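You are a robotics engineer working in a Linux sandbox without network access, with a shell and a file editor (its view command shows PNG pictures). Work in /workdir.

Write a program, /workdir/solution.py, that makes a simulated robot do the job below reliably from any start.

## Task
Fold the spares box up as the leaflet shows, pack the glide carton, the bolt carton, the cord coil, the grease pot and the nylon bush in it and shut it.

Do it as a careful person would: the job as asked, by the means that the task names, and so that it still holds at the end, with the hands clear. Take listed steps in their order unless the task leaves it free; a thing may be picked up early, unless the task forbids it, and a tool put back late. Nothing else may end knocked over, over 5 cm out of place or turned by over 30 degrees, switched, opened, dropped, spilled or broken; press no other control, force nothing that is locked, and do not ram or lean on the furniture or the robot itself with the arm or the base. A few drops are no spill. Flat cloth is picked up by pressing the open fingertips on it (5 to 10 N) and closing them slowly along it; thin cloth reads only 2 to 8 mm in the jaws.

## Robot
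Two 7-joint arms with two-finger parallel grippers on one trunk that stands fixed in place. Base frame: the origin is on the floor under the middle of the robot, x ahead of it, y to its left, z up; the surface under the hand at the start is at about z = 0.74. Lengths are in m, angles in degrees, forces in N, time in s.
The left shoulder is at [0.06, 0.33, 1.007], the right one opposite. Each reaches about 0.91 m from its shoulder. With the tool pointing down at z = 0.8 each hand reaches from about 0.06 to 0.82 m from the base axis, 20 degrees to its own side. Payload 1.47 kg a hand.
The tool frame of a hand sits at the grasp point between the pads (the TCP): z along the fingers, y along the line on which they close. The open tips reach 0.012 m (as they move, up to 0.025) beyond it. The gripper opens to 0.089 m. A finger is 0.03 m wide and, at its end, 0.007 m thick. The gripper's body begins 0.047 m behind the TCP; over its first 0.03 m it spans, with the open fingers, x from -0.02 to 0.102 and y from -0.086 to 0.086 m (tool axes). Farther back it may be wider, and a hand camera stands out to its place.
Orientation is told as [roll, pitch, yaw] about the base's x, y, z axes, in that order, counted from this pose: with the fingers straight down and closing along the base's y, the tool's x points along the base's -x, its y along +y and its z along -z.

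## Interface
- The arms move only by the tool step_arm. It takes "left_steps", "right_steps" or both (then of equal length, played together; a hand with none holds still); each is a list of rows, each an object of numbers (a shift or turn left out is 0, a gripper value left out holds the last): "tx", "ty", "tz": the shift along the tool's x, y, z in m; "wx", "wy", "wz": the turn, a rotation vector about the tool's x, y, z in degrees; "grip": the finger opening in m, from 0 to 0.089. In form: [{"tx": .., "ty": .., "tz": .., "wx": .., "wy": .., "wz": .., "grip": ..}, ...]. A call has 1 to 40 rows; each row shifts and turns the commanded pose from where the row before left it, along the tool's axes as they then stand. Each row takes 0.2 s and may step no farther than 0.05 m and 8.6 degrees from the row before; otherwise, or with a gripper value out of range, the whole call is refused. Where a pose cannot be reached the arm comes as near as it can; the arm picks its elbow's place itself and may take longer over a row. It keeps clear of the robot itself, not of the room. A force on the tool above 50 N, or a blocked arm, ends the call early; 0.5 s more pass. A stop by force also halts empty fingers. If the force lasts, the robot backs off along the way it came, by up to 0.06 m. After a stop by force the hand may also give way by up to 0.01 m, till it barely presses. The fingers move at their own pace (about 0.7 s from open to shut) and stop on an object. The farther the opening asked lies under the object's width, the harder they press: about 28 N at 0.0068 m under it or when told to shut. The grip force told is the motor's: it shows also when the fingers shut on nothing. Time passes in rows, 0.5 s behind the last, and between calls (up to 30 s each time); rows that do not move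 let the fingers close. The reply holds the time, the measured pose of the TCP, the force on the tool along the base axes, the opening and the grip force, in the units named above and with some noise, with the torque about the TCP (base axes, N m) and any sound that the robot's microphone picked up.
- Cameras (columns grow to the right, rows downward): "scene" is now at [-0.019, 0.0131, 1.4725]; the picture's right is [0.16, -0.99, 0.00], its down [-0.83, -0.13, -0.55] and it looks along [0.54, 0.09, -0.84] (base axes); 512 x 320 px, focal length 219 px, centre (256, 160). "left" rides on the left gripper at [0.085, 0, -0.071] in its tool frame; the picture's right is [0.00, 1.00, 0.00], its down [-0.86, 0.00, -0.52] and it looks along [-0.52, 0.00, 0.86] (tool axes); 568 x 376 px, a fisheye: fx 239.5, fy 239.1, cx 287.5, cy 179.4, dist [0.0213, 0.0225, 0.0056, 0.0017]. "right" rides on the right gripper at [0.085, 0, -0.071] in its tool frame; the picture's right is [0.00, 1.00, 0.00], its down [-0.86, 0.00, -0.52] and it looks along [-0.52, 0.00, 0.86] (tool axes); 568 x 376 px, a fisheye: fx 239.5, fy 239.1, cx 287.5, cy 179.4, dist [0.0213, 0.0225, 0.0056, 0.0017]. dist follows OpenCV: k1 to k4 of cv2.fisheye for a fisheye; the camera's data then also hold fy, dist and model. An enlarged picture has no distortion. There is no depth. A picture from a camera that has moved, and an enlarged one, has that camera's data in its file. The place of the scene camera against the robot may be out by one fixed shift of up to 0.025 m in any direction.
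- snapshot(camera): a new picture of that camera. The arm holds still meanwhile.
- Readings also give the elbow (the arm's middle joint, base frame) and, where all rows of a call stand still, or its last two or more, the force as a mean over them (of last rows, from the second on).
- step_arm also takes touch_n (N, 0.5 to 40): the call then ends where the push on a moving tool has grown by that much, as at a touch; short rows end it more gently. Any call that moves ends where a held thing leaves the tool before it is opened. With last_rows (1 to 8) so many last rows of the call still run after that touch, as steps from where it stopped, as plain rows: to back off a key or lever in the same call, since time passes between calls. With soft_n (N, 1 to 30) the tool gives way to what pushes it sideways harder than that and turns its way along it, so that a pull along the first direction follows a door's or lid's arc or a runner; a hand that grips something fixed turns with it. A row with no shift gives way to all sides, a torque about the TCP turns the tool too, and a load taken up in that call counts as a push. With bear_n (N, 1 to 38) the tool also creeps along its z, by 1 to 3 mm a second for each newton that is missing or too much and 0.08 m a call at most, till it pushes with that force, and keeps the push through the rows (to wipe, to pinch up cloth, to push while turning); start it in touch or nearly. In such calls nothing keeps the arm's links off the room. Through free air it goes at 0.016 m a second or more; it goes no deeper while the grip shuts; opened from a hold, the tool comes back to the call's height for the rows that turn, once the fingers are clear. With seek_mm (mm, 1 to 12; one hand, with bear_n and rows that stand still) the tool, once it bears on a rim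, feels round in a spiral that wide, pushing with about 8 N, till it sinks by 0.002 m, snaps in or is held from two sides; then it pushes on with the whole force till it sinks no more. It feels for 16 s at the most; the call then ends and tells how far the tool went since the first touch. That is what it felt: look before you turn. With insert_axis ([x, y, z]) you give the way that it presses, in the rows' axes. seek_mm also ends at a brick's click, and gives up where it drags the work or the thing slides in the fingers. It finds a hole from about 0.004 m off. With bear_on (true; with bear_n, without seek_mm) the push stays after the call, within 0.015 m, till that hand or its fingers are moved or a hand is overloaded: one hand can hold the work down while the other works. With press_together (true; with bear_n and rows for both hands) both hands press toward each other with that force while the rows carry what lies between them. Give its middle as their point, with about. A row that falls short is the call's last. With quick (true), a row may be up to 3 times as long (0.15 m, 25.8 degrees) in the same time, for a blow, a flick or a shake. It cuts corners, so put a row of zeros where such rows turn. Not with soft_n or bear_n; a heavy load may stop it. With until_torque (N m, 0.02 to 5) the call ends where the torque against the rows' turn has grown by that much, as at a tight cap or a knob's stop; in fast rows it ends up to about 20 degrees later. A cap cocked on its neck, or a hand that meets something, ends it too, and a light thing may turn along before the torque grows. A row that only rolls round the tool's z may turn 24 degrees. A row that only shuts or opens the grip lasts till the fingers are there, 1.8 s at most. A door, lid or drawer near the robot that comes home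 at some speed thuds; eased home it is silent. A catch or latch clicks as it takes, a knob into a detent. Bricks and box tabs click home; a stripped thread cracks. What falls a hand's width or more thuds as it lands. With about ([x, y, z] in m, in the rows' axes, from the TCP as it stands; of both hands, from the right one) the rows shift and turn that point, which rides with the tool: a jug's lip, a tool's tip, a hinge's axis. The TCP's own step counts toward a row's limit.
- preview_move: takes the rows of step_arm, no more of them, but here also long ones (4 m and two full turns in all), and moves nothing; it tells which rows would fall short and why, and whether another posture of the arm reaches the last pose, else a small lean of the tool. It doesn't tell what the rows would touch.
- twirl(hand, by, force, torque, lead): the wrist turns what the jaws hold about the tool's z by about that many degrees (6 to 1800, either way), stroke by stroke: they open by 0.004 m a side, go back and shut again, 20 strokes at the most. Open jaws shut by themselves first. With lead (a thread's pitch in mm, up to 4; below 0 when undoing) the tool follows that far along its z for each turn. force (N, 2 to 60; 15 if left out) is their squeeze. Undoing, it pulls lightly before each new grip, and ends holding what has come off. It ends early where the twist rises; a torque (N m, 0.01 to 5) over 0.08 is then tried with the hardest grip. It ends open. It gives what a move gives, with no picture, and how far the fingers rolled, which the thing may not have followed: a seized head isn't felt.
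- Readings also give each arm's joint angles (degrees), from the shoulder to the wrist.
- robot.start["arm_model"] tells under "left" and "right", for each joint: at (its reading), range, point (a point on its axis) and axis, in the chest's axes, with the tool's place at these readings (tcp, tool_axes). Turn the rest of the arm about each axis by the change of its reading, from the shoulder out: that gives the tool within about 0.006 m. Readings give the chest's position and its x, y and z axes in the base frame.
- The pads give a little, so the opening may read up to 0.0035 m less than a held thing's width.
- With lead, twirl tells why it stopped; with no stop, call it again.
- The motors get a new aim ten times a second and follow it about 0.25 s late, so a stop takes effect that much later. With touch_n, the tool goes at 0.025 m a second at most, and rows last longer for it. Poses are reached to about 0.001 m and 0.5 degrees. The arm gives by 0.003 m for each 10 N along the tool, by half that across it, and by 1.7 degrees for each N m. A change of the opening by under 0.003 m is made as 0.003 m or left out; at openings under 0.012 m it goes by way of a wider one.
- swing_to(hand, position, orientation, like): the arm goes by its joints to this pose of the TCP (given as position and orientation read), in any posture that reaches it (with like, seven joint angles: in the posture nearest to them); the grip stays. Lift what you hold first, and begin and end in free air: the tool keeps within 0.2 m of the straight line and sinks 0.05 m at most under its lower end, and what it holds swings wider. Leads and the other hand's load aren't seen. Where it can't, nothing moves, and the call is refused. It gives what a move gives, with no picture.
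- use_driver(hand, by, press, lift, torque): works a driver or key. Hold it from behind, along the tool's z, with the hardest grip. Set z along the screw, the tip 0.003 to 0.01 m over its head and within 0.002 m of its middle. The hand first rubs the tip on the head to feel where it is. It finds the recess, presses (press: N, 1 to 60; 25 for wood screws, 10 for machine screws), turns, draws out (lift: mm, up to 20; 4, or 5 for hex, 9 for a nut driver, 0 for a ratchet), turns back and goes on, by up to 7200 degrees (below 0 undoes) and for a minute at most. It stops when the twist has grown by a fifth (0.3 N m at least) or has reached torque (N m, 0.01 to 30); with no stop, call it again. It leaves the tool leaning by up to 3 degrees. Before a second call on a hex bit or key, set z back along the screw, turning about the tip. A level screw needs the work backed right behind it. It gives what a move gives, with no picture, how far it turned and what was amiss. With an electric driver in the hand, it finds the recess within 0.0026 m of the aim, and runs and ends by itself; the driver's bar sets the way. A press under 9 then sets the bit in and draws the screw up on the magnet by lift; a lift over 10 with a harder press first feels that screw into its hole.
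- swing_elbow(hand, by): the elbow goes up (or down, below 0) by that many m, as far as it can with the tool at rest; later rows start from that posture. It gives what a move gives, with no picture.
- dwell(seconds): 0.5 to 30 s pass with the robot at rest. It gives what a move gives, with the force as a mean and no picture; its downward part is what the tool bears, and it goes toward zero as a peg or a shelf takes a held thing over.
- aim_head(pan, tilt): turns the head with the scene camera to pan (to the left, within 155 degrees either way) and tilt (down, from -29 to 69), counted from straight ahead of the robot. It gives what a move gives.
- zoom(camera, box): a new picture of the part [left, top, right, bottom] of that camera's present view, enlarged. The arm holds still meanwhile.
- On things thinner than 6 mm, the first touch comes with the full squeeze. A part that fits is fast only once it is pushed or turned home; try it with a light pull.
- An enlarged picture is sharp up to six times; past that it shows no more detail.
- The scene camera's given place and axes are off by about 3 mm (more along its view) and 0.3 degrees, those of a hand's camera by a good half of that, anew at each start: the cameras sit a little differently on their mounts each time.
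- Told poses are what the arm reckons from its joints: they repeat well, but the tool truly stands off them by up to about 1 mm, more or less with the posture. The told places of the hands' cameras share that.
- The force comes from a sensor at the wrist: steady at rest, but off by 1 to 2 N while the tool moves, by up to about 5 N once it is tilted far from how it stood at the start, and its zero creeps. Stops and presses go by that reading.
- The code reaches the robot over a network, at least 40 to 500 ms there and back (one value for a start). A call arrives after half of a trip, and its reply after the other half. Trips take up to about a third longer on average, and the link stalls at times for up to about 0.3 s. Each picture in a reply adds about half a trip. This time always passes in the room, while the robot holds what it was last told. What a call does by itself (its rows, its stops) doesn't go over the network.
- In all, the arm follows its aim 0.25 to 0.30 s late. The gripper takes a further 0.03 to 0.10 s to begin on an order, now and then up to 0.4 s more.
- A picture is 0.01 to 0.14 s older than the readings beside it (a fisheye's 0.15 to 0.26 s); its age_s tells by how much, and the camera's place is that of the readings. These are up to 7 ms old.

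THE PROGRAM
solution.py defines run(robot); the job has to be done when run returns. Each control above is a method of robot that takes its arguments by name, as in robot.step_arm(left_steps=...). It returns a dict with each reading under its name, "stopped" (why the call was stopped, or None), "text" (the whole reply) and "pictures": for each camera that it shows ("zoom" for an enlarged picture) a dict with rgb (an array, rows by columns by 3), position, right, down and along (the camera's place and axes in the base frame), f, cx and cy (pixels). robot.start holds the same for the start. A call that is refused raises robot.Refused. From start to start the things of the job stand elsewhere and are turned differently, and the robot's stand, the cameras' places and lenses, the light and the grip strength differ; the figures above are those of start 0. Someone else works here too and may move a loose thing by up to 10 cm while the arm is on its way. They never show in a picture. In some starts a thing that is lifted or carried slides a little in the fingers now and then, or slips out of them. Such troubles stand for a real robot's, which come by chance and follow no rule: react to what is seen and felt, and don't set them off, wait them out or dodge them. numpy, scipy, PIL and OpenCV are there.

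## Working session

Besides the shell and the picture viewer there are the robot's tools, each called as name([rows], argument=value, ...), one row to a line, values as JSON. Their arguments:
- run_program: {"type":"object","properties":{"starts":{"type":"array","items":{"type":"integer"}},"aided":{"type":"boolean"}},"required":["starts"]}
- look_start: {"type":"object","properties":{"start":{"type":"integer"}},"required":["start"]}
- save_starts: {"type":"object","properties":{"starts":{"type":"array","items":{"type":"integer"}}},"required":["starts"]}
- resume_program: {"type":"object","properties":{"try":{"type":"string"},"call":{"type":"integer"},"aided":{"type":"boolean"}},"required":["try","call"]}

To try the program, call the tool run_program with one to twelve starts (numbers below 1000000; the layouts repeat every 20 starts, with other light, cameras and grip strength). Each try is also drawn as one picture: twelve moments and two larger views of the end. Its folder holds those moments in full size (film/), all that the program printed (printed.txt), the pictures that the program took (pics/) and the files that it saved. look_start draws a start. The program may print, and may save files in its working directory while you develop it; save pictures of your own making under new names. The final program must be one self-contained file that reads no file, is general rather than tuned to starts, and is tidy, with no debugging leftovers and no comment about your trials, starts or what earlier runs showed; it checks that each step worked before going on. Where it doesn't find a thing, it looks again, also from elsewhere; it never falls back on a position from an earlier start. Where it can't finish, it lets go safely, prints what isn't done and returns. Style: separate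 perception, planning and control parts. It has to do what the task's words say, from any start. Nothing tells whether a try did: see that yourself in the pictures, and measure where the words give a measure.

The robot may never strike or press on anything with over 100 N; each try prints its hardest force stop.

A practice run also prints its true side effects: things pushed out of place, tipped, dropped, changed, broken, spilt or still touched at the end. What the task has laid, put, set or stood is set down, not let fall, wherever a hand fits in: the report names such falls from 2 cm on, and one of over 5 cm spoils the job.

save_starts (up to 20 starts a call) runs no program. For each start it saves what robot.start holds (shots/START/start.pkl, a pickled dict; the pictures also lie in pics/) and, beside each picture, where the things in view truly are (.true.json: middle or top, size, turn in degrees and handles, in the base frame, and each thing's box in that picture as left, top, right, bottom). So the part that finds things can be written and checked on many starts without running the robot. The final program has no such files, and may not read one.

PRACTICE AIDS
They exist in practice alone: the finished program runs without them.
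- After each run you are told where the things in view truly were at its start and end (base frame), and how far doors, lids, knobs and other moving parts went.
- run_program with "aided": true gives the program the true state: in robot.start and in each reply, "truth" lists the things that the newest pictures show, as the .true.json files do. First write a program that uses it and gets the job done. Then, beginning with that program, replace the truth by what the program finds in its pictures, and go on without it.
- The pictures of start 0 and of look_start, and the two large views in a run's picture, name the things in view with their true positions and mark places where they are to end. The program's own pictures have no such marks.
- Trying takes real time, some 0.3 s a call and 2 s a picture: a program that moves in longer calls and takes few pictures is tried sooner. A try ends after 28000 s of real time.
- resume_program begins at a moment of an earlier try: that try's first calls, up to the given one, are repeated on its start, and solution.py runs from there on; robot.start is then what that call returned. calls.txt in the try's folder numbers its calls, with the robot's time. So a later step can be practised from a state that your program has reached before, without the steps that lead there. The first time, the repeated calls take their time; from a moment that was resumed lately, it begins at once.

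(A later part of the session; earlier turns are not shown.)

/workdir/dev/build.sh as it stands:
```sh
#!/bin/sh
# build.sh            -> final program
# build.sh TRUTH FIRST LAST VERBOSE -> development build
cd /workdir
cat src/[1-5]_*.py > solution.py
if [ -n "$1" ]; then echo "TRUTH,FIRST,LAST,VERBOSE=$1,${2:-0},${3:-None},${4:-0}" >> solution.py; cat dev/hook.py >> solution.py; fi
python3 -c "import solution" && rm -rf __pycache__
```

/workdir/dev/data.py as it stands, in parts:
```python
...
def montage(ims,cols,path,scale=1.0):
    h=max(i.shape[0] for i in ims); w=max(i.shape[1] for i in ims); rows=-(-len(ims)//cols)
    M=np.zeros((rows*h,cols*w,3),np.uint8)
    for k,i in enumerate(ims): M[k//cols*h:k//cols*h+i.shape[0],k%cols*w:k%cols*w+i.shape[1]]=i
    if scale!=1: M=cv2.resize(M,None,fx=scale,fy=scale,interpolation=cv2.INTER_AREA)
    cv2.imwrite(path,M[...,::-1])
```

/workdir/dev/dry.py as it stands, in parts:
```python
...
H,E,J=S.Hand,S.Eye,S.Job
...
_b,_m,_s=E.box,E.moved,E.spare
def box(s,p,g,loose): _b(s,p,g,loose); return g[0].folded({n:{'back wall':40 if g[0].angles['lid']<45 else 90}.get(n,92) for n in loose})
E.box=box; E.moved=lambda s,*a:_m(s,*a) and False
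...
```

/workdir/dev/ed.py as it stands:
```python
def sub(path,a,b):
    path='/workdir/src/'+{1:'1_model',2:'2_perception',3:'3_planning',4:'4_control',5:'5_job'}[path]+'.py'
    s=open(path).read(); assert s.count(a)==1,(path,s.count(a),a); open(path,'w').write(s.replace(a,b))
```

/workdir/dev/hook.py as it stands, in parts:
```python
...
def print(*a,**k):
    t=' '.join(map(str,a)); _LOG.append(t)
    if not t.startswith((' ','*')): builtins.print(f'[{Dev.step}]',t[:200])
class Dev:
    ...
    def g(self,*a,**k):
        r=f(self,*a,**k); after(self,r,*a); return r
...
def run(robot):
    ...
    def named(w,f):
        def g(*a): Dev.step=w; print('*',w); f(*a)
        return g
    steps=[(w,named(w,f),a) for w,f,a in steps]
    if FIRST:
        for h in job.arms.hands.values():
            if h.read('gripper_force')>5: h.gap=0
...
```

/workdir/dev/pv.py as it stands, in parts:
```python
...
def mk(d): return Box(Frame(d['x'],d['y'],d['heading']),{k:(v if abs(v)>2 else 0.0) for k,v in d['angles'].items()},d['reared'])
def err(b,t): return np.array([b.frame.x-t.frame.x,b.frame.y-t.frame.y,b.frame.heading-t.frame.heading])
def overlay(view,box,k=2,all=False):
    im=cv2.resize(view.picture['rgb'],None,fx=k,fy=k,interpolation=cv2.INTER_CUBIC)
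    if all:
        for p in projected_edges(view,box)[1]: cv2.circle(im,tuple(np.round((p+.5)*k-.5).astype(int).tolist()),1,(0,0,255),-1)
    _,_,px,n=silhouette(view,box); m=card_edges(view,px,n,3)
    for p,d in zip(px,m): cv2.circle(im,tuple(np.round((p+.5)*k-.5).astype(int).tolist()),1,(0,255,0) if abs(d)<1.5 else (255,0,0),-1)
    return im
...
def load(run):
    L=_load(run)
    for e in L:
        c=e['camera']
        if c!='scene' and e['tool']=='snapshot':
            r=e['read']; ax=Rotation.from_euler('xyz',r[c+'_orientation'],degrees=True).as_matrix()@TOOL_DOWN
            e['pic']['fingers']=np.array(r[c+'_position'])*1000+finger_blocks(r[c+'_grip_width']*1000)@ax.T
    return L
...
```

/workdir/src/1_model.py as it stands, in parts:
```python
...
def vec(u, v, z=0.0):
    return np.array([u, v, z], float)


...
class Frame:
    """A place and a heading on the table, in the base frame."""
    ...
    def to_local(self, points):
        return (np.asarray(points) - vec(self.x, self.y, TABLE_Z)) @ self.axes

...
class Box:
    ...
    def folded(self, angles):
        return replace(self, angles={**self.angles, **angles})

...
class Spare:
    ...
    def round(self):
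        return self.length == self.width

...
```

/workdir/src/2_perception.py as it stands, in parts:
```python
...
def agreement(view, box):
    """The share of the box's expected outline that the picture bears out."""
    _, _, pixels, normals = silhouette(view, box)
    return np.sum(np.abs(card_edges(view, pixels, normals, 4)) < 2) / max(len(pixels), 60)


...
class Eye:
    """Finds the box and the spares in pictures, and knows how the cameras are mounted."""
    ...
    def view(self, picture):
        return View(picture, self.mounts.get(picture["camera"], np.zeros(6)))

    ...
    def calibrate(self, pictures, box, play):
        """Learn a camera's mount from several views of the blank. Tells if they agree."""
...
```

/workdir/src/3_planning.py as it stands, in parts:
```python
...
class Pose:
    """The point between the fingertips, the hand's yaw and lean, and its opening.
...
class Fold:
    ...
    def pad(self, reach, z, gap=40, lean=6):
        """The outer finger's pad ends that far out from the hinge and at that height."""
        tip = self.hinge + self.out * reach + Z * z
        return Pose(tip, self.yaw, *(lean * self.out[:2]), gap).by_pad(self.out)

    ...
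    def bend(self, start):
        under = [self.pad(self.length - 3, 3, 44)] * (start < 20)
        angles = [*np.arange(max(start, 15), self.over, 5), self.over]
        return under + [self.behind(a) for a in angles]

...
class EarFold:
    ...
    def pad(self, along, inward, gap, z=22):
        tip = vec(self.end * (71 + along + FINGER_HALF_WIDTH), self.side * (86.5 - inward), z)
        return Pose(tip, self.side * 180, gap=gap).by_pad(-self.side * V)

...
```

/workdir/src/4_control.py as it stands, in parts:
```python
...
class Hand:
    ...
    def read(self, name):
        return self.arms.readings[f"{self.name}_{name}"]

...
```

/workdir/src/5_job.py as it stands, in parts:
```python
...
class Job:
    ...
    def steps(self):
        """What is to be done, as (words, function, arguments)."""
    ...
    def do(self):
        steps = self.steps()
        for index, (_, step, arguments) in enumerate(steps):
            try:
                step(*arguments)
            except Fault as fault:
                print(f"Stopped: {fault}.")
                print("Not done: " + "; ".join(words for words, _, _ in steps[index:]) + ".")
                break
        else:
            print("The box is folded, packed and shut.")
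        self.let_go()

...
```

run_program(starts=[8,5,11,1,2,6,10,17], aided=true)

```text
start 8: the program ran to its end; ended at 81 s after 43 calls; force stops 0; side effects: spares box is still touched; picture: runs/050_start8/film.png
truly, at the start (base frame, m): spares box middle [0.452, 0.189, 0.741], turned -102.0 degrees; glide carton middle [0.491, -0.051, 0.759], turned -88.0 degrees; spares box inside top [0.453, 0.189, 0.743], turned -102.0 degrees; bolt carton middle [0.494, -0.144, 0.759], turned -88.0 degrees; cord coil middle [0.577, -0.093, 0.758], turned -88.0 degrees; grease pot middle [0.406, -0.054, 0.759], turned -88.0 degrees; nylon bush middle [0.409, -0.144, 0.759], turned -88.0 degrees; spares box left back ear middle [0.57, 0.277, 0.741], turned to 0.0 degrees (shut 90.0, open 0.0); spares board middle [0.492, -0.096, 0.744], turned -88.0 degrees; spares box left side middle [0.474, 0.298, 0.741], turned to 0.0 degrees (shut 90.0, open 0.0); spares box left lid wing middle [0.662, 0.248, 0.741], turned to 0.0 degrees (shut 90.0, open 0.0); spares box back wall middle [0.548, 0.169, 0.741], turned to -0.0 degrees (shut 90.0, open 0.0); spares box lid middle [0.639, 0.15, 0.741], turned to -0.0 degrees (shut 90.0, open 0.0); spares box left front ear middle [0.376, 0.318, 0.741], turned to -0.0 degrees (shut 90.0, open 0.0); spares box lid flap middle [0.726, 0.132, 0.741], turned to 0.0 degrees (shut 90.0, open 0.0); spares box front wall middle [0.356, 0.209, 0.741], turned to -0.0 degrees (shut 90.0, open 0.0)
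truly, at the end (base frame, m): spares box middle [0.453, 0.19, 0.741], turned -102.0 degrees; glide carton middle [0.491, -0.051, 0.759], turned -88.0 degrees; spares box inside top [0.454, 0.189, 0.743], turned -102.0 degrees; bolt carton middle [0.494, -0.144, 0.759], turned -88.0 degrees; grease pot middle [0.406, -0.054, 0.759], turned -88.0 degrees; nylon bush middle [0.409, -0.144, 0.759], turned -88.0 degrees; spares box left side middle [0.475, 0.297, 0.748], turned to 15.8 degrees (shut 90.0, open 0.0); spares box right side middle [0.43, 0.081, 0.741], turned to 0.1 degrees (shut 90.0, open 0.0); spares box left front ear middle [0.377, 0.317, 0.748], turned to -0.0 degrees (shut 90.0, open 0.0); spares box left back ear middle [0.571, 0.277, 0.748], turned to 0.0 degrees (shut 90.0, open 0.0); spares box front wall middle [0.356, 0.21, 0.741], turned to 0.0 degrees (shut 90.0, open 0.0); spares box back wall middle [0.549, 0.17, 0.741], turned to 0.1 degrees (shut 90.0, open 0.0); spares box wall top middle [0.33, 0.215, 0.742], turned to -0.0 degrees (shut 90.0, open 0.0); spares box right back ear middle [0.526, 0.062, 0.742], turned to 0.1 degrees (shut 90.0, open 0.0); spares box right front ear middle [0.332, 0.102, 0.742], turned to 0.0 degrees (shut 90.0, open 0.0); spares box inner wall middle [0.303, 0.221, 0.742], turned to -0.0 degrees (shut 90.0, open 0.0)
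truly, parts that move: spares box left back ear turns from 90 (shut) to 0 (open) degrees: 0 at the start, 0 to 0 on the way, 0 at the end; spares box left side turns from 90 (shut) to 0 (open) degrees: 0 at the start, 0 to 40.1 on the way, 15.8 at the end; spares box left lid wing turns from 90 (shut) to 0 (open) degrees: 0 at the start, 0 to 0 on the way, 0 at the end; spares box back wall turns from 90 (shut) to 0 (open) degrees: -0 at the start, -0 to 0.1 on the way, 0.1 at the end; spares box lid turns from 90 (shut) to 0 (open) degrees: -0 at the start, -0 to -0 on the way, -0 at the end; spares box left front ear turns from 90 (shut) to 0 (open) degrees: -0 at the start, -0 to -0 on the way, -0 at the end; spares box lid flap turns from 90 (shut) to 0 (open) degrees: 0 at the start, 0 to 0 on the way, 0 at the end; spares box front wall turns from 90 (shut) to 0 (open) degrees: -0 at the start, -0 to -0 on the way, 0 at the end
[fold up the left side] robot time 81.3 calls 43 pics 8 real 109

start 5: the program ran to its end; ended at 88 s after 45 calls; force stops 0; side effects: spares box is still touched; picture: runs/050_start5/film.png
truly, at the start (base frame, m): spares box middle [0.538, 0.222, 0.741], turned -77.0 degrees; glide carton middle [0.475, -0.053, 0.759], turned -95.0 degrees; spares box inside top [0.54, 0.223, 0.743], turned -77.0 degrees; bolt carton middle [0.467, -0.146, 0.759], turned -95.0 degrees; cord coil middle [0.556, -0.105, 0.758], turned -95.0 degrees; grease pot middle [0.39, -0.046, 0.759], turned -95.0 degrees; nylon bush middle [0.383, -0.136, 0.759], turned -95.0 degrees; spares box wall top middle [0.416, 0.194, 0.741], turned to -0.0 degrees (shut 90.0, open 0.0); spares box front wall middle [0.442, 0.2, 0.741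], turned to -0.0 degrees (shut 90.0, open 0.0); spares box inner wall middle [0.389, 0.188, 0.741], turned to 0.0 degrees (shut 90.0, open 0.0); spares box right front ear middle [0.465, 0.092, 0.741], turned to -0.0 degrees (shut 90.0, open 0.0); spares box left front ear middle [0.416, 0.308, 0.741], turned to -0.0 degrees (shut 90.0, open 0.0); spares box right side middle [0.563, 0.114, 0.741], turned to 0.0 degrees (shut 90.0, open 0.0); spares board middle [0.471, -0.098, 0.744], turned -95.0 degrees; spares box left side middle [0.514, 0.33, 0.741], turned to 0.0 degrees (shut 90.0, open 0.0); spares box back wall middle [0.634, 0.244, 0.741], turned to -0.0 degrees (shut 90.0, open 0.0)
truly, at the end (base frame, m): spares box middle [0.539, 0.223, 0.741], turned -77.0 degrees; glide carton middle [0.475, -0.053, 0.759], turned -95.0 degrees; spares box inside top [0.541, 0.223, 0.743], turned -77.0 degrees; bolt carton middle [0.467, -0.146, 0.759], turned -95.0 degrees; cord coil middle [0.556, -0.105, 0.758], turned -95.0 degrees; grease pot middle [0.39, -0.046, 0.759], turned -95.0 degrees; nylon bush middle [0.383, -0.136, 0.759], turned -95.0 degrees; spares box left side middle [0.515, 0.33, 0.748], turned to 15.0 degrees (shut 90.0, open 0.0); spares box right side middle [0.564, 0.115, 0.741], turned to 0.1 degrees (shut 90.0, open 0.0); spares box left front ear middle [0.418, 0.308, 0.748], turned to -0.0 degrees (shut 90.0, open 0.0); spares box left back ear middle [0.61, 0.351, 0.748], turned to 0.0 degrees (shut 90.0, open 0.0); spares box front wall middle [0.443, 0.201, 0.741], turned to 0.0 degrees (shut 90.0, open 0.0); spares box back wall middle [0.635, 0.245, 0.741], turned to 0.1 degrees (shut 90.0, open 0.0); spares box wall top middle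 [0.417, 0.195, 0.742], turned to -0.0 degrees (shut 90.0, open 0.0); spares box right back ear middle [0.659, 0.137, 0.742], turned to 0.1 degrees (shut 90.0, open 0.0); spares box right front ear middle [0.466, 0.093, 0.742], turned to 0.0 degrees (shut 90.0, open 0.0)
truly, parts that move: spares box wall top turns from 90 (shut) to 0 (open) degrees: -0 at the start, -0 to -0 on the way, -0 at the end; spares box front wall turns from 90 (shut) to 0 (open) degrees: -0 at the start, -0 to -0 on the way, 0 at the end; spares box inner wall turns from 90 (shut) to 0 (open) degrees: 0 at the start, 0 to 0 on the way, -0 at the end; spares box right front ear turns from 90 (shut) to 0 (open) degrees: -0 at the start, -0 to -0 on the way, 0 at the end; spares box left front ear turns from 90 (shut) to 0 (open) degrees: -0 at the start, -0 to -0 on the way, -0 at the end; spares box right side turns from 90 (shut) to 0 (open) degrees: 0 at the start, 0 to 0.1 on the way, 0.1 at the end; spares box left side turns from 90 (shut) to 0 (open) degrees: 0 at the start, 0 to 38.1 on the way, 15 at the end; spares box back wall turns from 90 (shut) to 0 (open) degrees: -0 at the start, -0 to 0.1 on the way, 0.1 at the end
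[fold up the left side] robot time 87.5 calls 45 pics 8 real 113

start 11: the program ran to its end; ended at 79 s after 43 calls; force stops 0; side effects: spares box is still touched; picture: runs/050_start11/film.png
truly, at the start (base frame, m): spares box middle [0.561, 0.212, 0.741], turned -92.0 degrees; glide carton middle [0.474, -0.06, 0.759], turned -86.0 degrees; spares box inside top [0.563, 0.212, 0.743], turned -92.0 degrees; bolt carton middle [0.481, -0.153, 0.759], turned -86.0 degrees; cord coil middle [0.562, -0.098, 0.758], turned -86.0 degrees; grease pot middle [0.389, -0.066, 0.759], turned -86.0 degrees; nylon bush middle [0.396, -0.156, 0.759], turned -86.0 degrees; spares box inner wall middle [0.408, 0.217, 0.741], turned to 0.0 degrees (shut 90.0, open 0.0); spares box wall top middle [0.435, 0.216, 0.741], turned to -0.0 degrees (shut 90.0, open 0.0); spares box front wall middle [0.463, 0.215, 0.741], turned to -0.0 degrees (shut 90.0, open 0.0); spares board middle [0.477, -0.105, 0.744], turned -86.0 degrees; spares box left front ear middle [0.465, 0.326, 0.741], turned to -0.0 degrees (shut 90.0, open 0.0); spares box right front ear middle [0.457, 0.105, 0.741], turned to -0.0 degrees (shut 90.0, open 0.0); spares box left side middle [0.565, 0.322, 0.741], turned to 0.0 degrees (shut 90.0, open 0.0); spares box right side middle [0.557, 0.101, 0.741], turned to 0.0 degrees (shut 90.0, open 0.0); spares box back wall middle [0.659, 0.208, 0.741], turned to -0.0 degrees (shut 90.0, open 0.0)
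truly, at the end (base frame, m): spares box middle [0.562, 0.212, 0.741], turned -92.0 degrees; glide carton middle [0.474, -0.06, 0.759], turned -86.0 degrees; spares box inside top [0.564, 0.212, 0.743], turned -92.0 degrees; bolt carton middle [0.481, -0.153, 0.759], turned -86.0 degrees; cord coil middle [0.562, -0.098, 0.758], turned -86.0 degrees; grease pot middle [0.389, -0.066, 0.759], turned -86.0 degrees; nylon bush middle [0.396, -0.156, 0.759], turned -86.0 degrees; spares box left side middle [0.566, 0.322, 0.748], turned to 15.7 degrees (shut 90.0, open 0.0); spares box right side middle [0.558, 0.101, 0.741], turned to 0.1 degrees (shut 90.0, open 0.0); spares box left front ear middle [0.466, 0.325, 0.748], turned to -0.0 degrees (shut 90.0, open 0.0); spares box left back ear middle [0.664, 0.318, 0.748], turned to 0.0 degrees (shut 90.0, open 0.0); spares box front wall middle [0.464, 0.216, 0.741], turned to 0.0 degrees (shut 90.0, open 0.0); spares box back wall middle [0.66, 0.208, 0.741], turned to 0.1 degrees (shut 90.0, open 0.0); spares box wall top middle [0.436, 0.217, 0.742], turned to -0.0 degrees (shut 90.0, open 0.0); spares box right back ear middle [0.656, 0.098, 0.742], turned to 0.1 degrees (shut 90.0, open 0.0); spares box right front ear middle [0.458, 0.105, 0.742], turned to 0.0 degrees (shut 90.0, open 0.0)
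truly, parts that move: spares box inner wall turns from 90 (shut) to 0 (open) degrees: 0 at the start, 0 to 0 on the way, -0 at the end; spares box wall top turns from 90 (shut) to 0 (open) degrees: -0 at the start, -0 to -0 on the way, -0 at the end; spares box front wall turns from 90 (shut) to 0 (open) degrees: -0 at the start, -0 to -0 on the way, 0 at the end; spares box left front ear turns from 90 (shut) to 0 (open) degrees: -0 at the start, -0 to -0 on the way, -0 at the end; spares box right front ear turns from 90 (shut) to 0 (open) degrees: -0 at the start, -0 to -0 on the way, 0 at the end; spares box left side turns from 90 (shut) to 0 (open) degrees: 0 at the start, 0 to 39.8 on the way, 15.7 at the end; spares box right side turns from 90 (shut) to 0 (open) degrees: 0 at the start, 0 to 0.1 on the way, 0.1 at the end; spares box back wall turns from 90 (shut) to 0 (open) degrees: -0 at the start, -0 to 0.1 on the way, 0.1 at the end
[fold up the left side] robot time 79.0 calls 43 pics 8 real 102

start 1: the program ran to its end; ended at 87 s after 44 calls; force stops 0; side effects: spares box is still touched; picture: runs/050_start1/film.png
truly, at the start (base frame, m): spares box middle [0.47, 0.198, 0.741], turned -77.0 degrees; glide carton middle [0.499, -0.052, 0.759], turned -95.0 degrees; spares box inside top [0.472, 0.199, 0.743], turned -77.0 degrees; bolt carton middle [0.491, -0.144, 0.759], turned -95.0 degrees; cord coil middle [0.58, -0.105, 0.758], turned -95.0 degrees; grease pot middle [0.415, -0.044, 0.759], turned -95.0 degrees; nylon bush middle [0.406, -0.133, 0.759], turned -95.0 degrees; spares box back wall middle [0.566, 0.221, 0.741], turned to -0.0 degrees (shut 90.0, open 0.0); spares box left side middle [0.445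, 0.306, 0.741], turned to 0.0 degrees (shut 90.0, open 0.0); spares box left back ear middle [0.54, 0.328, 0.741], turned to 0.0 degrees (shut 90.0, open 0.0); spares box front wall middle [0.375, 0.176, 0.741], turned to -0.0 degrees (shut 90.0, open 0.0); spares box right side middle [0.496, 0.091, 0.741], turned to 0.0 degrees (shut 90.0, open 0.0); spares box wall top middle [0.348, 0.169, 0.741], turned to -0.0 degrees (shut 90.0, open 0.0); spares box left front ear middle [0.348, 0.283, 0.741], turned to -0.0 degrees (shut 90.0, open 0.0); spares box right back ear middle [0.591, 0.114, 0.741], turned to 0.0 degrees (shut 90.0, open 0.0); spares box lid middle [0.656, 0.243, 0.741], turned to 0.0 degrees (shut 90.0, open 0.0)
truly, at the end (base frame, m): spares box middle [0.471, 0.198, 0.741], turned -76.0 degrees; glide carton middle [0.499, -0.052, 0.759], turned -95.0 degrees; spares box inside top [0.473, 0.199, 0.743], turned -76.0 degrees; bolt carton middle [0.491, -0.144, 0.759], turned -95.0 degrees; cord coil middle [0.58, -0.105, 0.758], turned -95.0 degrees; grease pot middle [0.415, -0.044, 0.759], turned -95.0 degrees; nylon bush middle [0.406, -0.133, 0.759], turned -95.0 degrees; spares box left side middle [0.446, 0.305, 0.748], turned to 15.0 degrees (shut 90.0, open 0.0); spares box right side middle [0.497, 0.091, 0.741], turned to 0.1 degrees (shut 90.0, open 0.0); spares box left front ear middle [0.349, 0.282, 0.748], turned to 0.0 degrees (shut 90.0, open 0.0); spares box left back ear middle [0.541, 0.328, 0.748], turned to 0.0 degrees (shut 90.0, open 0.0); spares box front wall middle [0.376, 0.176, 0.741], turned to 0.0 degrees (shut 90.0, open 0.0); spares box back wall middle [0.567, 0.221, 0.741], turned to 0.1 degrees (shut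 90.0, open 0.0); spares box wall top middle [0.349, 0.169, 0.742], turned to -0.0 degrees (shut 90.0, open 0.0); spares box right back ear middle [0.592, 0.114, 0.742], turned to 0.1 degrees (shut 90.0, open 0.0); spares box right front ear middle [0.4, 0.068, 0.742], turned to 0.0 degrees (shut 90.0, open 0.0)
truly, parts that move: spares box back wall turns from 90 (shut) to 0 (open) degrees: -0 at the start, -0 to 0.1 on the way, 0.1 at the end; spares box left side turns from 90 (shut) to 0 (open) degrees: 0 at the start, 0 to 38.4 on the way, 15 at the end; spares box left back ear turns from 90 (shut) to 0 (open) degrees: 0 at the start, 0 to 0 on the way, 0 at the end; spares box front wall turns from 90 (shut) to 0 (open) degrees: -0 at the start, -0 to -0 on the way, 0 at the end; spares box right side turns from 90 (shut) to 0 (open) degrees: 0 at the start, 0 to 0.1 on the way, 0.1 at the end; spares box wall top turns from 90 (shut) to 0 (open) degrees: -0 at the start, -0 to -0 on the way, -0 at the end; spares box left front ear turns from 90 (shut) to 0 (open) degrees: -0 at the start, -0 to -0 on the way, 0 at the end; spares box right back ear turns from 90 (shut) to 0 (open) degrees: 0 at the start, 0 to 0.1 on the way, 0.1 at the end
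[fold up the left side] robot time 86.8 calls 44 pics 8 real 106

start 2: the program ran to its end; ended at 81 s after 42 calls; force stops 0; side effects: spares box is still touched; picture: runs/050_start2/film.png
truly, at the start (base frame, m): spares box middle [0.48, 0.196, 0.741], turned -101.0 degrees; glide carton middle [0.487, -0.05, 0.759], turned -84.0 degrees; spares box inside top [0.482, 0.196, 0.743], turned -101.0 degrees; bolt carton middle [0.497, -0.143, 0.759], turned -84.0 degrees; cord coil middle [0.576, -0.086, 0.758], turned -84.0 degrees; grease pot middle [0.402, -0.06, 0.759], turned -84.0 degrees; nylon bush middle [0.412, -0.149, 0.759], turned -84.0 degrees; spares box front wall middle [0.384, 0.215, 0.741], turned to -0.0 degrees (shut 90.0, open 0.0); spares box wall top middle [0.357, 0.221, 0.741], turned to -0.0 degrees (shut 90.0, open 0.0); spares box right front ear middle [0.361, 0.107, 0.741], turned to -0.0 degrees (shut 90.0, open 0.0); spares box right side middle [0.459, 0.088, 0.741], turned to 0.0 degrees (shut 90.0, open 0.0); spares box inner wall middle [0.331, 0.226, 0.741], turned to 0.0 degrees (shut 90.0, open 0.0); spares board middle [0.491, -0.095, 0.744], turned -84.0 degrees; spares box left front ear middle [0.404, 0.324, 0.741], turned to -0.0 degrees (shut 90.0, open 0.0); spares box left side middle [0.502, 0.305, 0.741], turned to 0.0 degrees (shut 90.0, open 0.0); spares box back wall middle [0.577, 0.177, 0.741], turned to -0.0 degrees (shut 90.0, open 0.0)
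truly, at the end (base frame, m): spares box middle [0.481, 0.197, 0.741], turned -101.0 degrees; glide carton middle [0.487, -0.05, 0.759], turned -84.0 degrees; spares box inside top [0.483, 0.197, 0.743], turned -101.0 degrees; bolt carton middle [0.497, -0.143, 0.759], turned -84.0 degrees; cord coil middle [0.576, -0.086, 0.758], turned -84.0 degrees; grease pot middle [0.402, -0.06, 0.759], turned -84.0 degrees; nylon bush middle [0.412, -0.149, 0.759], turned -84.0 degrees; spares box left side middle [0.502, 0.305, 0.748], turned to 15.8 degrees (shut 90.0, open 0.0); spares box right side middle [0.459, 0.088, 0.741], turned to 0.1 degrees (shut 90.0, open 0.0); spares box left back ear middle [0.598, 0.285, 0.748], turned to 0.0 degrees (shut 90.0, open 0.0); spares box back wall middle [0.577, 0.178, 0.741], turned to 0.1 degrees (shut 90.0, open 0.0); spares box left front ear middle [0.404, 0.324, 0.748], turned to -0.0 degrees (shut 90.0, open 0.0); spares box front wall middle [0.384, 0.216, 0.741], turned to 0.0 degrees (shut 90.0, open 0.0); spares box right back ear middle [0.555, 0.07, 0.742], turned to 0.1 degrees (shut 90.0, open 0.0); spares box wall top middle [0.358, 0.221, 0.742], turned to -0.0 degrees (shut 90.0, open 0.0); spares box right front ear middle [0.361, 0.108, 0.742], turned to 0.0 degrees (shut 90.0, open 0.0)
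truly, parts that move: spares box front wall turns from 90 (shut) to 0 (open) degrees: -0 at the start, -0 to -0 on the way, 0 at the end; spares box wall top turns from 90 (shut) to 0 (open) degrees: -0 at the start, -0 to -0 on the way, -0 at the end; spares box right front ear turns from 90 (shut) to 0 (open) degrees: -0 at the start, -0 to -0 on the way, 0 at the end; spares box right side turns from 90 (shut) to 0 (open) degrees: 0 at the start, 0 to 0.1 on the way, 0.1 at the end; spares box inner wall turns from 90 (shut) to 0 (open) degrees: 0 at the start, 0 to 0 on the way, -0 at the end; spares box left front ear turns from 90 (shut) to 0 (open) degrees: -0 at the start, -0 to -0 on the way, -0 at the end; spares box left side turns from 90 (shut) to 0 (open) degrees: 0 at the start, 0 to 39.7 on the way, 15.8 at the end; spares box back wall turns from 90 (shut) to 0 (open) degrees: -0 at the start, -0 to 0.1 on the way, 0.1 at the end
[fold up the left side] robot time 80.5 calls 42 pics 8 real 114

start 6: the program ran to its end; ended at 82 s after 43 calls; force stops 0; side effects: spares box is still touched; picture: runs/050_start6/film.png
truly, at the start (base frame, m): spares box middle [0.507, 0.187, 0.741], turned -76.0 degrees; glide carton middle [0.497, -0.055, 0.759], turned -85.0 degrees; spares box inside top [0.508, 0.188, 0.743], turned -76.0 degrees; bolt carton middle [0.505, -0.148, 0.759], turned -85.0 degrees; cord coil middle [0.585, -0.092, 0.758], turned -85.0 degrees; grease pot middle [0.412, -0.062, 0.759], turned -85.0 degrees; nylon bush middle [0.42, -0.152, 0.759], turned -85.0 degrees; spares box left side middle [0.479, 0.295, 0.741], turned to 0.0 degrees (shut 90.0, open 0.0); spares box front wall middle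 [0.411, 0.163, 0.741], turned to -0.0 degrees (shut 90.0, open 0.0); spares box left front ear middle [0.382, 0.27, 0.741], turned to -0.0 degrees (shut 90.0, open 0.0); spares box wall top middle [0.385, 0.156, 0.741], turned to -0.0 degrees (shut 90.0, open 0.0); spares box inner wall middle [0.359, 0.149, 0.741], turned to 0.0 degrees (shut 90.0, open 0.0); spares box back wall middle [0.602, 0.212, 0.741], turned to -0.0 degrees (shut 90.0, open 0.0); spares box left back ear middle [0.574, 0.319, 0.741], turned to 0.0 degrees (shut 90.0, open 0.0); spares box right side middle [0.534, 0.08, 0.741], turned to 0.0 degrees (shut 90.0, open 0.0); spares box right front ear middle [0.437, 0.055, 0.741], turned to -0.0 degrees (shut 90.0, open 0.0)
truly, at the end (base frame, m): spares box middle [0.507, 0.188, 0.741], turned -75.0 degrees; glide carton middle [0.497, -0.055, 0.759], turned -85.0 degrees; spares box inside top [0.509, 0.188, 0.743], turned -75.0 degrees; bolt carton middle [0.505, -0.148, 0.759], turned -85.0 degrees; cord coil middle [0.585, -0.092, 0.758], turned -85.0 degrees; grease pot middle [0.412, -0.062, 0.759], turned -85.0 degrees; nylon bush middle [0.42, -0.152, 0.759], turned -85.0 degrees; spares box left side middle [0.48, 0.294, 0.747], turned to 14.0 degrees (shut 90.0, open 0.0); spares box right side middle [0.535, 0.081, 0.741], turned to 0.1 degrees (shut 90.0, open 0.0); spares box left front ear middle [0.383, 0.269, 0.747], turned to 0.0 degrees (shut 90.0, open 0.0); spares box front wall middle [0.412, 0.163, 0.741], turned to 0.0 degrees (shut 90.0, open 0.0); spares box left back ear middle [0.574, 0.319, 0.747], turned to 0.0 degrees (shut 90.0, open 0.0); spares box back wall middle [0.602, 0.212, 0.741], turned to 0.1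 degrees (shut 90.0, open 0.0); spares box wall top middle [0.386, 0.156, 0.742], turned to -0.0 degrees (shut 90.0, open 0.0); spares box right front ear middle [0.438, 0.056, 0.742], turned to 0.0 degrees (shut 90.0, open 0.0); spares box right back ear middle [0.63, 0.105, 0.741], turned to 0.1 degrees (shut 90.0, open 0.0)
truly, parts that move: spares box left side turns from 90 (shut) to 0 (open) degrees: 0 at the start, 0 to 37.1 on the way, 14 at the end; spares box front wall turns from 90 (shut) to 0 (open) degrees: -0 at the start, -0 to -0 on the way, 0 at the end; spares box left front ear turns from 90 (shut) to 0 (open) degrees: -0 at the start, -0 to -0 on the way, 0 at the end; spares box wall top turns from 90 (shut) to 0 (open) degrees: -0 at the start, -0 to -0 on the way, -0 at the end; spares box inner wall turns from 90 (shut) to 0 (open) degrees: 0 at the start, 0 to 0 on the way, -0 at the end; spares box back wall turns from 90 (shut) to 0 (open) degrees: -0 at the start, -0 to 0.1 on the way, 0.1 at the end; spares box left back ear turns from 90 (shut) to 0 (open) degrees: 0 at the start, 0 to 0.1 on the way, 0 at the end; spares box right side turns from 90 (shut) to 0 (open) degrees: 0 at the start, 0 to 0.1 on the way, 0.1 at the end
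[fold up the left side] robot time 81.7 calls 43 pics 8 real 113

start 10: the program ran to its end; ended at 102 s after 44 calls; force stops 0; side effects: spares box is still touched; picture: runs/050_start10/film.png
truly, at the start (base frame, m): spares box middle [0.514, 0.196, 0.741], turned -92.0 degrees; glide carton middle [0.501, -0.052, 0.759], turned -87.0 degrees; spares box inside top [0.516, 0.196, 0.743], turned -92.0 degrees; bolt carton middle [0.506, -0.145, 0.759], turned -87.0 degrees; cord coil middle [0.589, -0.092, 0.758], turned -87.0 degrees; grease pot middle [0.416, -0.057, 0.759], turned -87.0 degrees; nylon bush middle [0.421, -0.147, 0.759], turned -87.0 degrees; spares box front wall middle [0.416, 0.199, 0.741], turned to -0.0 degrees (shut 90.0, open 0.0); spares box wall top middle [0.389, 0.2, 0.741], turned to -0.0 degrees (shut 90.0, open 0.0); spares box inner wall middle [0.362, 0.201, 0.741], turned to 0.0 degrees (shut 90.0, open 0.0); spares box right front ear middle [0.411, 0.089, 0.741], turned to -0.0 degrees (shut 90.0, open 0.0); spares box left front ear middle [0.418, 0.31, 0.741], turned to -0.0 degrees (shut 90.0, open 0.0); spares board middle [0.504, -0.097, 0.744], turned -87.0 degrees; spares box right side middle [0.511, 0.086, 0.741], turned to 0.0 degrees (shut 90.0, open 0.0); spares box left side middle [0.517, 0.307, 0.741], turned to 0.0 degrees (shut 90.0, open 0.0); spares box back wall middle [0.613, 0.193, 0.741], turned to -0.0 degrees (shut 90.0, open 0.0)
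truly, at the end (base frame, m): spares box middle [0.516, 0.197, 0.741], turned -92.0 degrees; glide carton middle [0.501, -0.052, 0.759], turned -87.0 degrees; spares box inside top [0.517, 0.197, 0.743], turned -92.0 degrees; bolt carton middle [0.506, -0.145, 0.759], turned -87.0 degrees; cord coil middle [0.589, -0.092, 0.758], turned -87.0 degrees; grease pot middle [0.416, -0.057, 0.759], turned -87.0 degrees; nylon bush middle [0.421, -0.147, 0.759], turned -87.0 degrees; spares box left side middle [0.519, 0.307, 0.748], turned to 15.2 degrees (shut 90.0, open 0.0); spares box right side middle [0.513, 0.087, 0.741], turned to 0.1 degrees (shut 90.0, open 0.0); spares box left front ear middle [0.419, 0.31, 0.748], turned to -0.0 degrees (shut 90.0, open 0.0); spares box left back ear middle [0.616, 0.304, 0.748], turned to 0.0 degrees (shut 90.0, open 0.0); spares box front wall middle [0.417, 0.2, 0.741], turned to 0.0 degrees (shut 90.0, open 0.0); spares box back wall middle [0.614, 0.195, 0.741], turned to 0.1 degrees (shut 90.0, open 0.0); spares box wall top middle [0.39, 0.201, 0.742], turned to -0.0 degrees (shut 90.0, open 0.0); spares box right back ear middle [0.61, 0.084, 0.742], turned to 0.1 degrees (shut 90.0, open 0.0); spares box right front ear middle [0.413, 0.09, 0.742], turned to 0.0 degrees (shut 90.0, open 0.0)
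truly, parts that move: spares box front wall turns from 90 (shut) to 0 (open) degrees: -0 at the start, -0 to -0 on the way, 0 at the end; spares box wall top turns from 90 (shut) to 0 (open) degrees: -0 at the start, -0 to -0 on the way, -0 at the end; spares box inner wall turns from 90 (shut) to 0 (open) degrees: 0 at the start, 0 to 0 on the way, -0 at the end; spares box right front ear turns from 90 (shut) to 0 (open) degrees: -0 at the start, -0 to -0 on the way, 0 at the end; spares box left front ear turns from 90 (shut) to 0 (open) degrees: -0 at the start, -0 to -0 on the way, -0 at the end; spares box right side turns from 90 (shut) to 0 (open) degrees: 0 at the start, 0 to 0.1 on the way, 0.1 at the end; spares box left side turns from 90 (shut) to 0 (open) degrees: 0 at the start, 0 to 38.4 on the way, 15.2 at the end; spares box back wall turns from 90 (shut) to 0 (open) degrees: -0 at the start, -0 to 0.1 on the way, 0.1 at the end
[fold up the left side] robot time 102.1 calls 44 pics 8 real 131

start 17: the program ran to its end; ended at 84 s after 44 calls; force stops 0; side effects: spares box is still touched; picture: runs/050_start17/film.png
truly, at the start (base frame, m): spares box middle [0.509, 0.202, 0.741], turned -88.0 degrees; glide carton middle [0.472, -0.052, 0.759], turned -92.0 degrees; spares box inside top [0.511, 0.202, 0.743], turned -88.0 degrees; bolt carton middle [0.468, -0.145, 0.759], turned -92.0 degrees; cord coil middle [0.555, -0.1, 0.758], turned -92.0 degrees; grease pot middle [0.387, -0.049, 0.759], turned -92.0 degrees; nylon bush middle [0.383, -0.139, 0.759], turned -92.0 degrees; spares box left side middle [0.505, 0.313, 0.741], turned to 0.0 degrees (shut 90.0, open 0.0); spares box left front ear middle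 [0.405, 0.309, 0.741], turned to -0.0 degrees (shut 90.0, open 0.0); spares box front wall middle [0.411, 0.198, 0.741], turned to -0.0 degrees (shut 90.0, open 0.0); spares box wall top middle [0.383, 0.197, 0.741], turned to -0.0 degrees (shut 90.0, open 0.0); spares box inner wall middle [0.356, 0.196, 0.741], turned to 0.0 degrees (shut 90.0, open 0.0); spares box left back ear middle [0.602, 0.316, 0.741], turned to 0.0 degrees (shut 90.0, open 0.0); spares box back wall middle [0.607, 0.206, 0.741], turned to -0.0 degrees (shut 90.0, open 0.0); spares box right side middle [0.513, 0.091, 0.741], turned to 0.0 degrees (shut 90.0, open 0.0); spares box right front ear middle [0.413, 0.088, 0.741], turned to -0.0 degrees (shut 90.0, open 0.0)
truly, at the end (base frame, m): spares box middle [0.51, 0.202, 0.741], turned -88.0 degrees; glide carton middle [0.472, -0.052, 0.759], turned -92.0 degrees; spares box inside top [0.512, 0.202, 0.743], turned -88.0 degrees; bolt carton middle [0.468, -0.145, 0.759], turned -92.0 degrees; cord coil middle [0.555, -0.1, 0.758], turned -92.0 degrees; grease pot middle [0.387, -0.049, 0.759], turned -92.0 degrees; nylon bush middle [0.383, -0.139, 0.759], turned -92.0 degrees; spares box left side middle [0.506, 0.312, 0.748], turned to 15.7 degrees (shut 90.0, open 0.0); spares box right side middle [0.514, 0.092, 0.741], turned to 0.1 degrees (shut 90.0, open 0.0); spares box left front ear middle [0.406, 0.308, 0.748], turned to 0.0 degrees (shut 90.0, open 0.0); spares box left back ear middle [0.604, 0.315, 0.748], turned to 0.0 degrees (shut 90.0, open 0.0); spares box front wall middle [0.412, 0.199, 0.742], turned to 0.0 degrees (shut 90.0, open 0.0); spares box back wall middle [0.608, 0.206, 0.741], turned to 0.1 degrees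 (shut 90.0, open 0.0); spares box wall top middle [0.384, 0.198, 0.742], turned to -0.0 degrees (shut 90.0, open 0.0); spares box right back ear middle [0.611, 0.095, 0.742], turned to 0.1 degrees (shut 90.0, open 0.0); spares box right front ear middle [0.414, 0.088, 0.742], turned to 0.0 degrees (shut 90.0, open 0.0)
truly, parts that move: spares box left side turns from 90 (shut) to 0 (open) degrees: 0 at the start, 0 to 40.2 on the way, 15.7 at the end; spares box left front ear turns from 90 (shut) to 0 (open) degrees: -0 at the start, -0 to -0 on the way, 0 at the end; spares box front wall turns from 90 (shut) to 0 (open) degrees: -0 at the start, -0 to -0 on the way, 0 at the end; spares box wall top turns from 90 (shut) to 0 (open) degrees: -0 at the start, -0 to -0 on the way, -0 at the end; spares box inner wall turns from 90 (shut) to 0 (open) degrees: 0 at the start, 0 to 0 on the way, -0 at the end; spares box left back ear turns from 90 (shut) to 0 (open) degrees: 0 at the start, 0 to 0 on the way, 0 at the end; spares box back wall turns from 90 (shut) to 0 (open) degrees: -0 at the start, -0 to 0.1 on the way, 0.1 at the end; spares box right side turns from 90 (shut) to 0 (open) degrees: 0 at the start, 0 to 0.1 on the way, 0.1 at the end
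[fold up the left side] robot time 83.8 calls 44 pics 8 real 106
```

```bash
cd /workdir && tail -8 runs/050_start8/log.txt | cut -c1-200; python3 - <<'E'
import sys; sys.path.insert(0,'dev')
from ed import sub
sub(3,"under = [self.pad(self.length - 3, 3, 44)] * (start < 20)","under = [self.pad(self.length - 3, 3, 44)] if start < 20 else []")
sub(5,'''        steps = self.steps()
        for index, (_, step, arguments) in enumerate(steps):
            try:
                step(*arguments)
            except Fault as fault:
                print(f"Stopped: {fault}.")''','''        steps = self.steps()
        for index, (_, step, arguments) in enumerate(steps):
            try:
                step(*arguments)
            except Exception as fault:
                print(f"Stopped: {fault}.")''')
s=open('dev/hook.py').read()
s=s.replace("def g(*a): Dev.step=w; print('*',w); f(*a)","""def g(*a):
            Dev.step=w; print('*',w)
            try: f(*a)
            except Fault: raise
            except Exception: print('Traceback',traceback.format_exc()[-180:]); print(' ',traceback.format_exc()); raise""")
open('dev/hook.py','w').write(s)
s=open('dev/dry.py').read()
s=s.replace("return g[0].folded({n:{'back wall':40 if g[0].angles['lid']<45 else 90}.get(n,92) for n in loose})","return g[0].folded({**{k:np.float64(v) for k,v in g[0].angles.items()},**{n:np.float64({'back wall':40 if g[0].angles['lid']<45 else 90}.get(n,92)) for n in loose}})")
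open('dev/dry.py','w').write(s)
E
sh dev/build.sh 0 0 None 2 && python3 dev/dry.py 2>&1 | tail; cat > dev/t8.py <<'E'
exec(open('/workdir/dev/pv.py').read())
ims=[]
for s in (8,5,11,1,2,6,10,17):
    L=load(f'050_start{s}'); E=Eye(); C=[e for e in L if e['by']=='calibrate']
    l=[e for e in C if e['camera']=='left']; r=[e for e in C if e['camera']=='right']
    E.calibrate([e['pic'] for e in l],mk(l[0]['guess']),15); ok=E.calibrate([e['pic'] for e in r],mk(r[0]['guess']),1)
    print(s,ok,E.mounts.get('right'),[round(agreement(E.view(e['pic']),mk(r[0]['guess'])),2) for e in r],[Frame(*astuple(mk(e['guess']).frame)).to_local(np.array(e['read']['right_position'])*1000).round() for e in r], err(mk(r[0]['guess']),mk(r[0]['box'])))
    if s in(5,8): ims+=[overlay(E.view(e['pic']),mk(r[0]['guess']),1) for e in r]
montage(ims,2,'/workdir/dev/m.png')
E
python3 dev/t8.py
```

```text
    worker.move(*fold.bend(angle), step=4, settle=2)
                 ~~~~~~~~~^^^^^^^
  File "solution.py", line 823, in bend
    under = [self.pad(self.length - 3, 3, 44)] * (start < 20)
            ~~~~~~~~~~~~~~~~~~~~~~~~~~~~~~~~~~~^~~~~~~~~~~~~~
TypeError: can't multiply sequence by non-int of type 'numpy.bool'

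robot time 81.3 calls 43 pics 8 real 109
[shut the lid] The box is folded, packed and shut.
[shut the lid] robot time 841.4000000000427 calls 330 pics 53 real 44
dry clock 841
8 True [-0.42  2.    0.89  0.06 -0.1   0.03] [np.float64(0.74), np.float64(0.89)] [array([  60., -110.,  195.]), array([  59., -110.,  196.])] [-0.53  0.95 -0.04]
5 True [ 0.92  1.83  3.09 -0.01  0.16 -0.01] [np.float64(0.9), np.float64(0.98)] [array([  46., -137.,  202.]), array([  47., -130.,  199.])] [-1.21 -0.54  0.21]
11 True [-0.12  1.83  4.24  0.07 -0.05 -0.07] [np.float64(0.92), np.float64(0.96)] [array([  60., -111.,  196.]), array([  59., -111.,  195.])] [-0.87  0.64 -0.07]
1 True [ 1.85  1.67 -1.42  0.09  0.08 -0.01] [np.float64(0.85), np.float64(0.98)] [array([  60., -109.,  195.]), array([  61., -111.,  195.])] [-0.75 -0.35 -0.1 ]
2 True [-0.5   1.06 -0.26 -0.09 -0.06  0.16] [np.float64(0.91), np.float64(0.95)] [array([  60., -110.,  196.]), array([  60., -109.,  196.])] [ 0.83 -0.02  0.  ]
6 True [-0.9   0.29 -0.83 -0.03 -0.01 -0.03] [np.float64(0.88), np.float64(0.98)] [array([  60., -110.,  196.]), array([  59., -110.,  195.])] [-1.54 -0.65 -0.1 ]
10 True [ 0.77 -0.28  2.04  0.05  0.07  0.04] [np.float64(0.94), np.float64(0.99)] [array([  60., -110.,  196.]), array([  60., -111.,  195.])] [0.02 0.03 0.08]
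17 True [ 1.31  2.06 -3.38 -0.08  0.02 -0.01] [np.float64(0.94), np.float64(0.99)] [array([  60., -110.,  197.]), array([  60., -110.,  195.])] [-0.06  0.31  0.11]
```

View /workdir/dev/m.png

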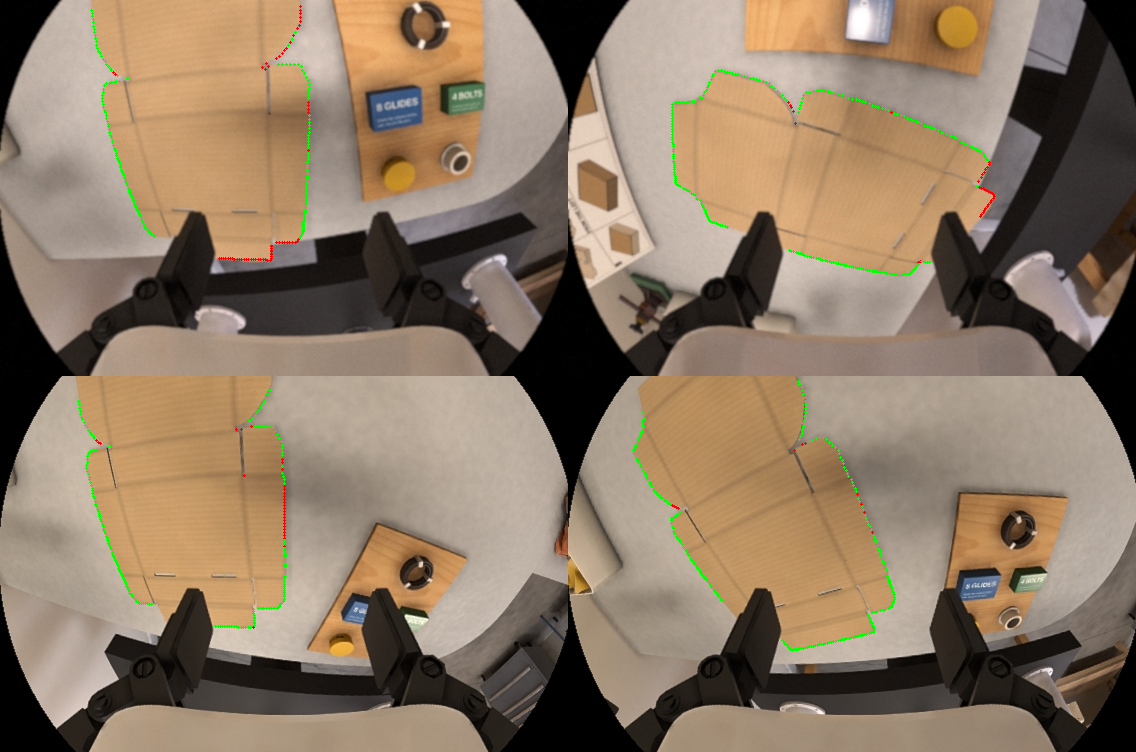

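```bash
cd /workdir && python3 - <<'E'
import sys; sys.path.insert(0,'dev')
from ed import sub
sub(3,"Pose(vec(60, -110, 180), yaw, gap=80)","Pose(vec(20, -140, 170), yaw, gap=80)")
E
sh dev/build.sh 0 0 None 2
```

```text
(no output)
```

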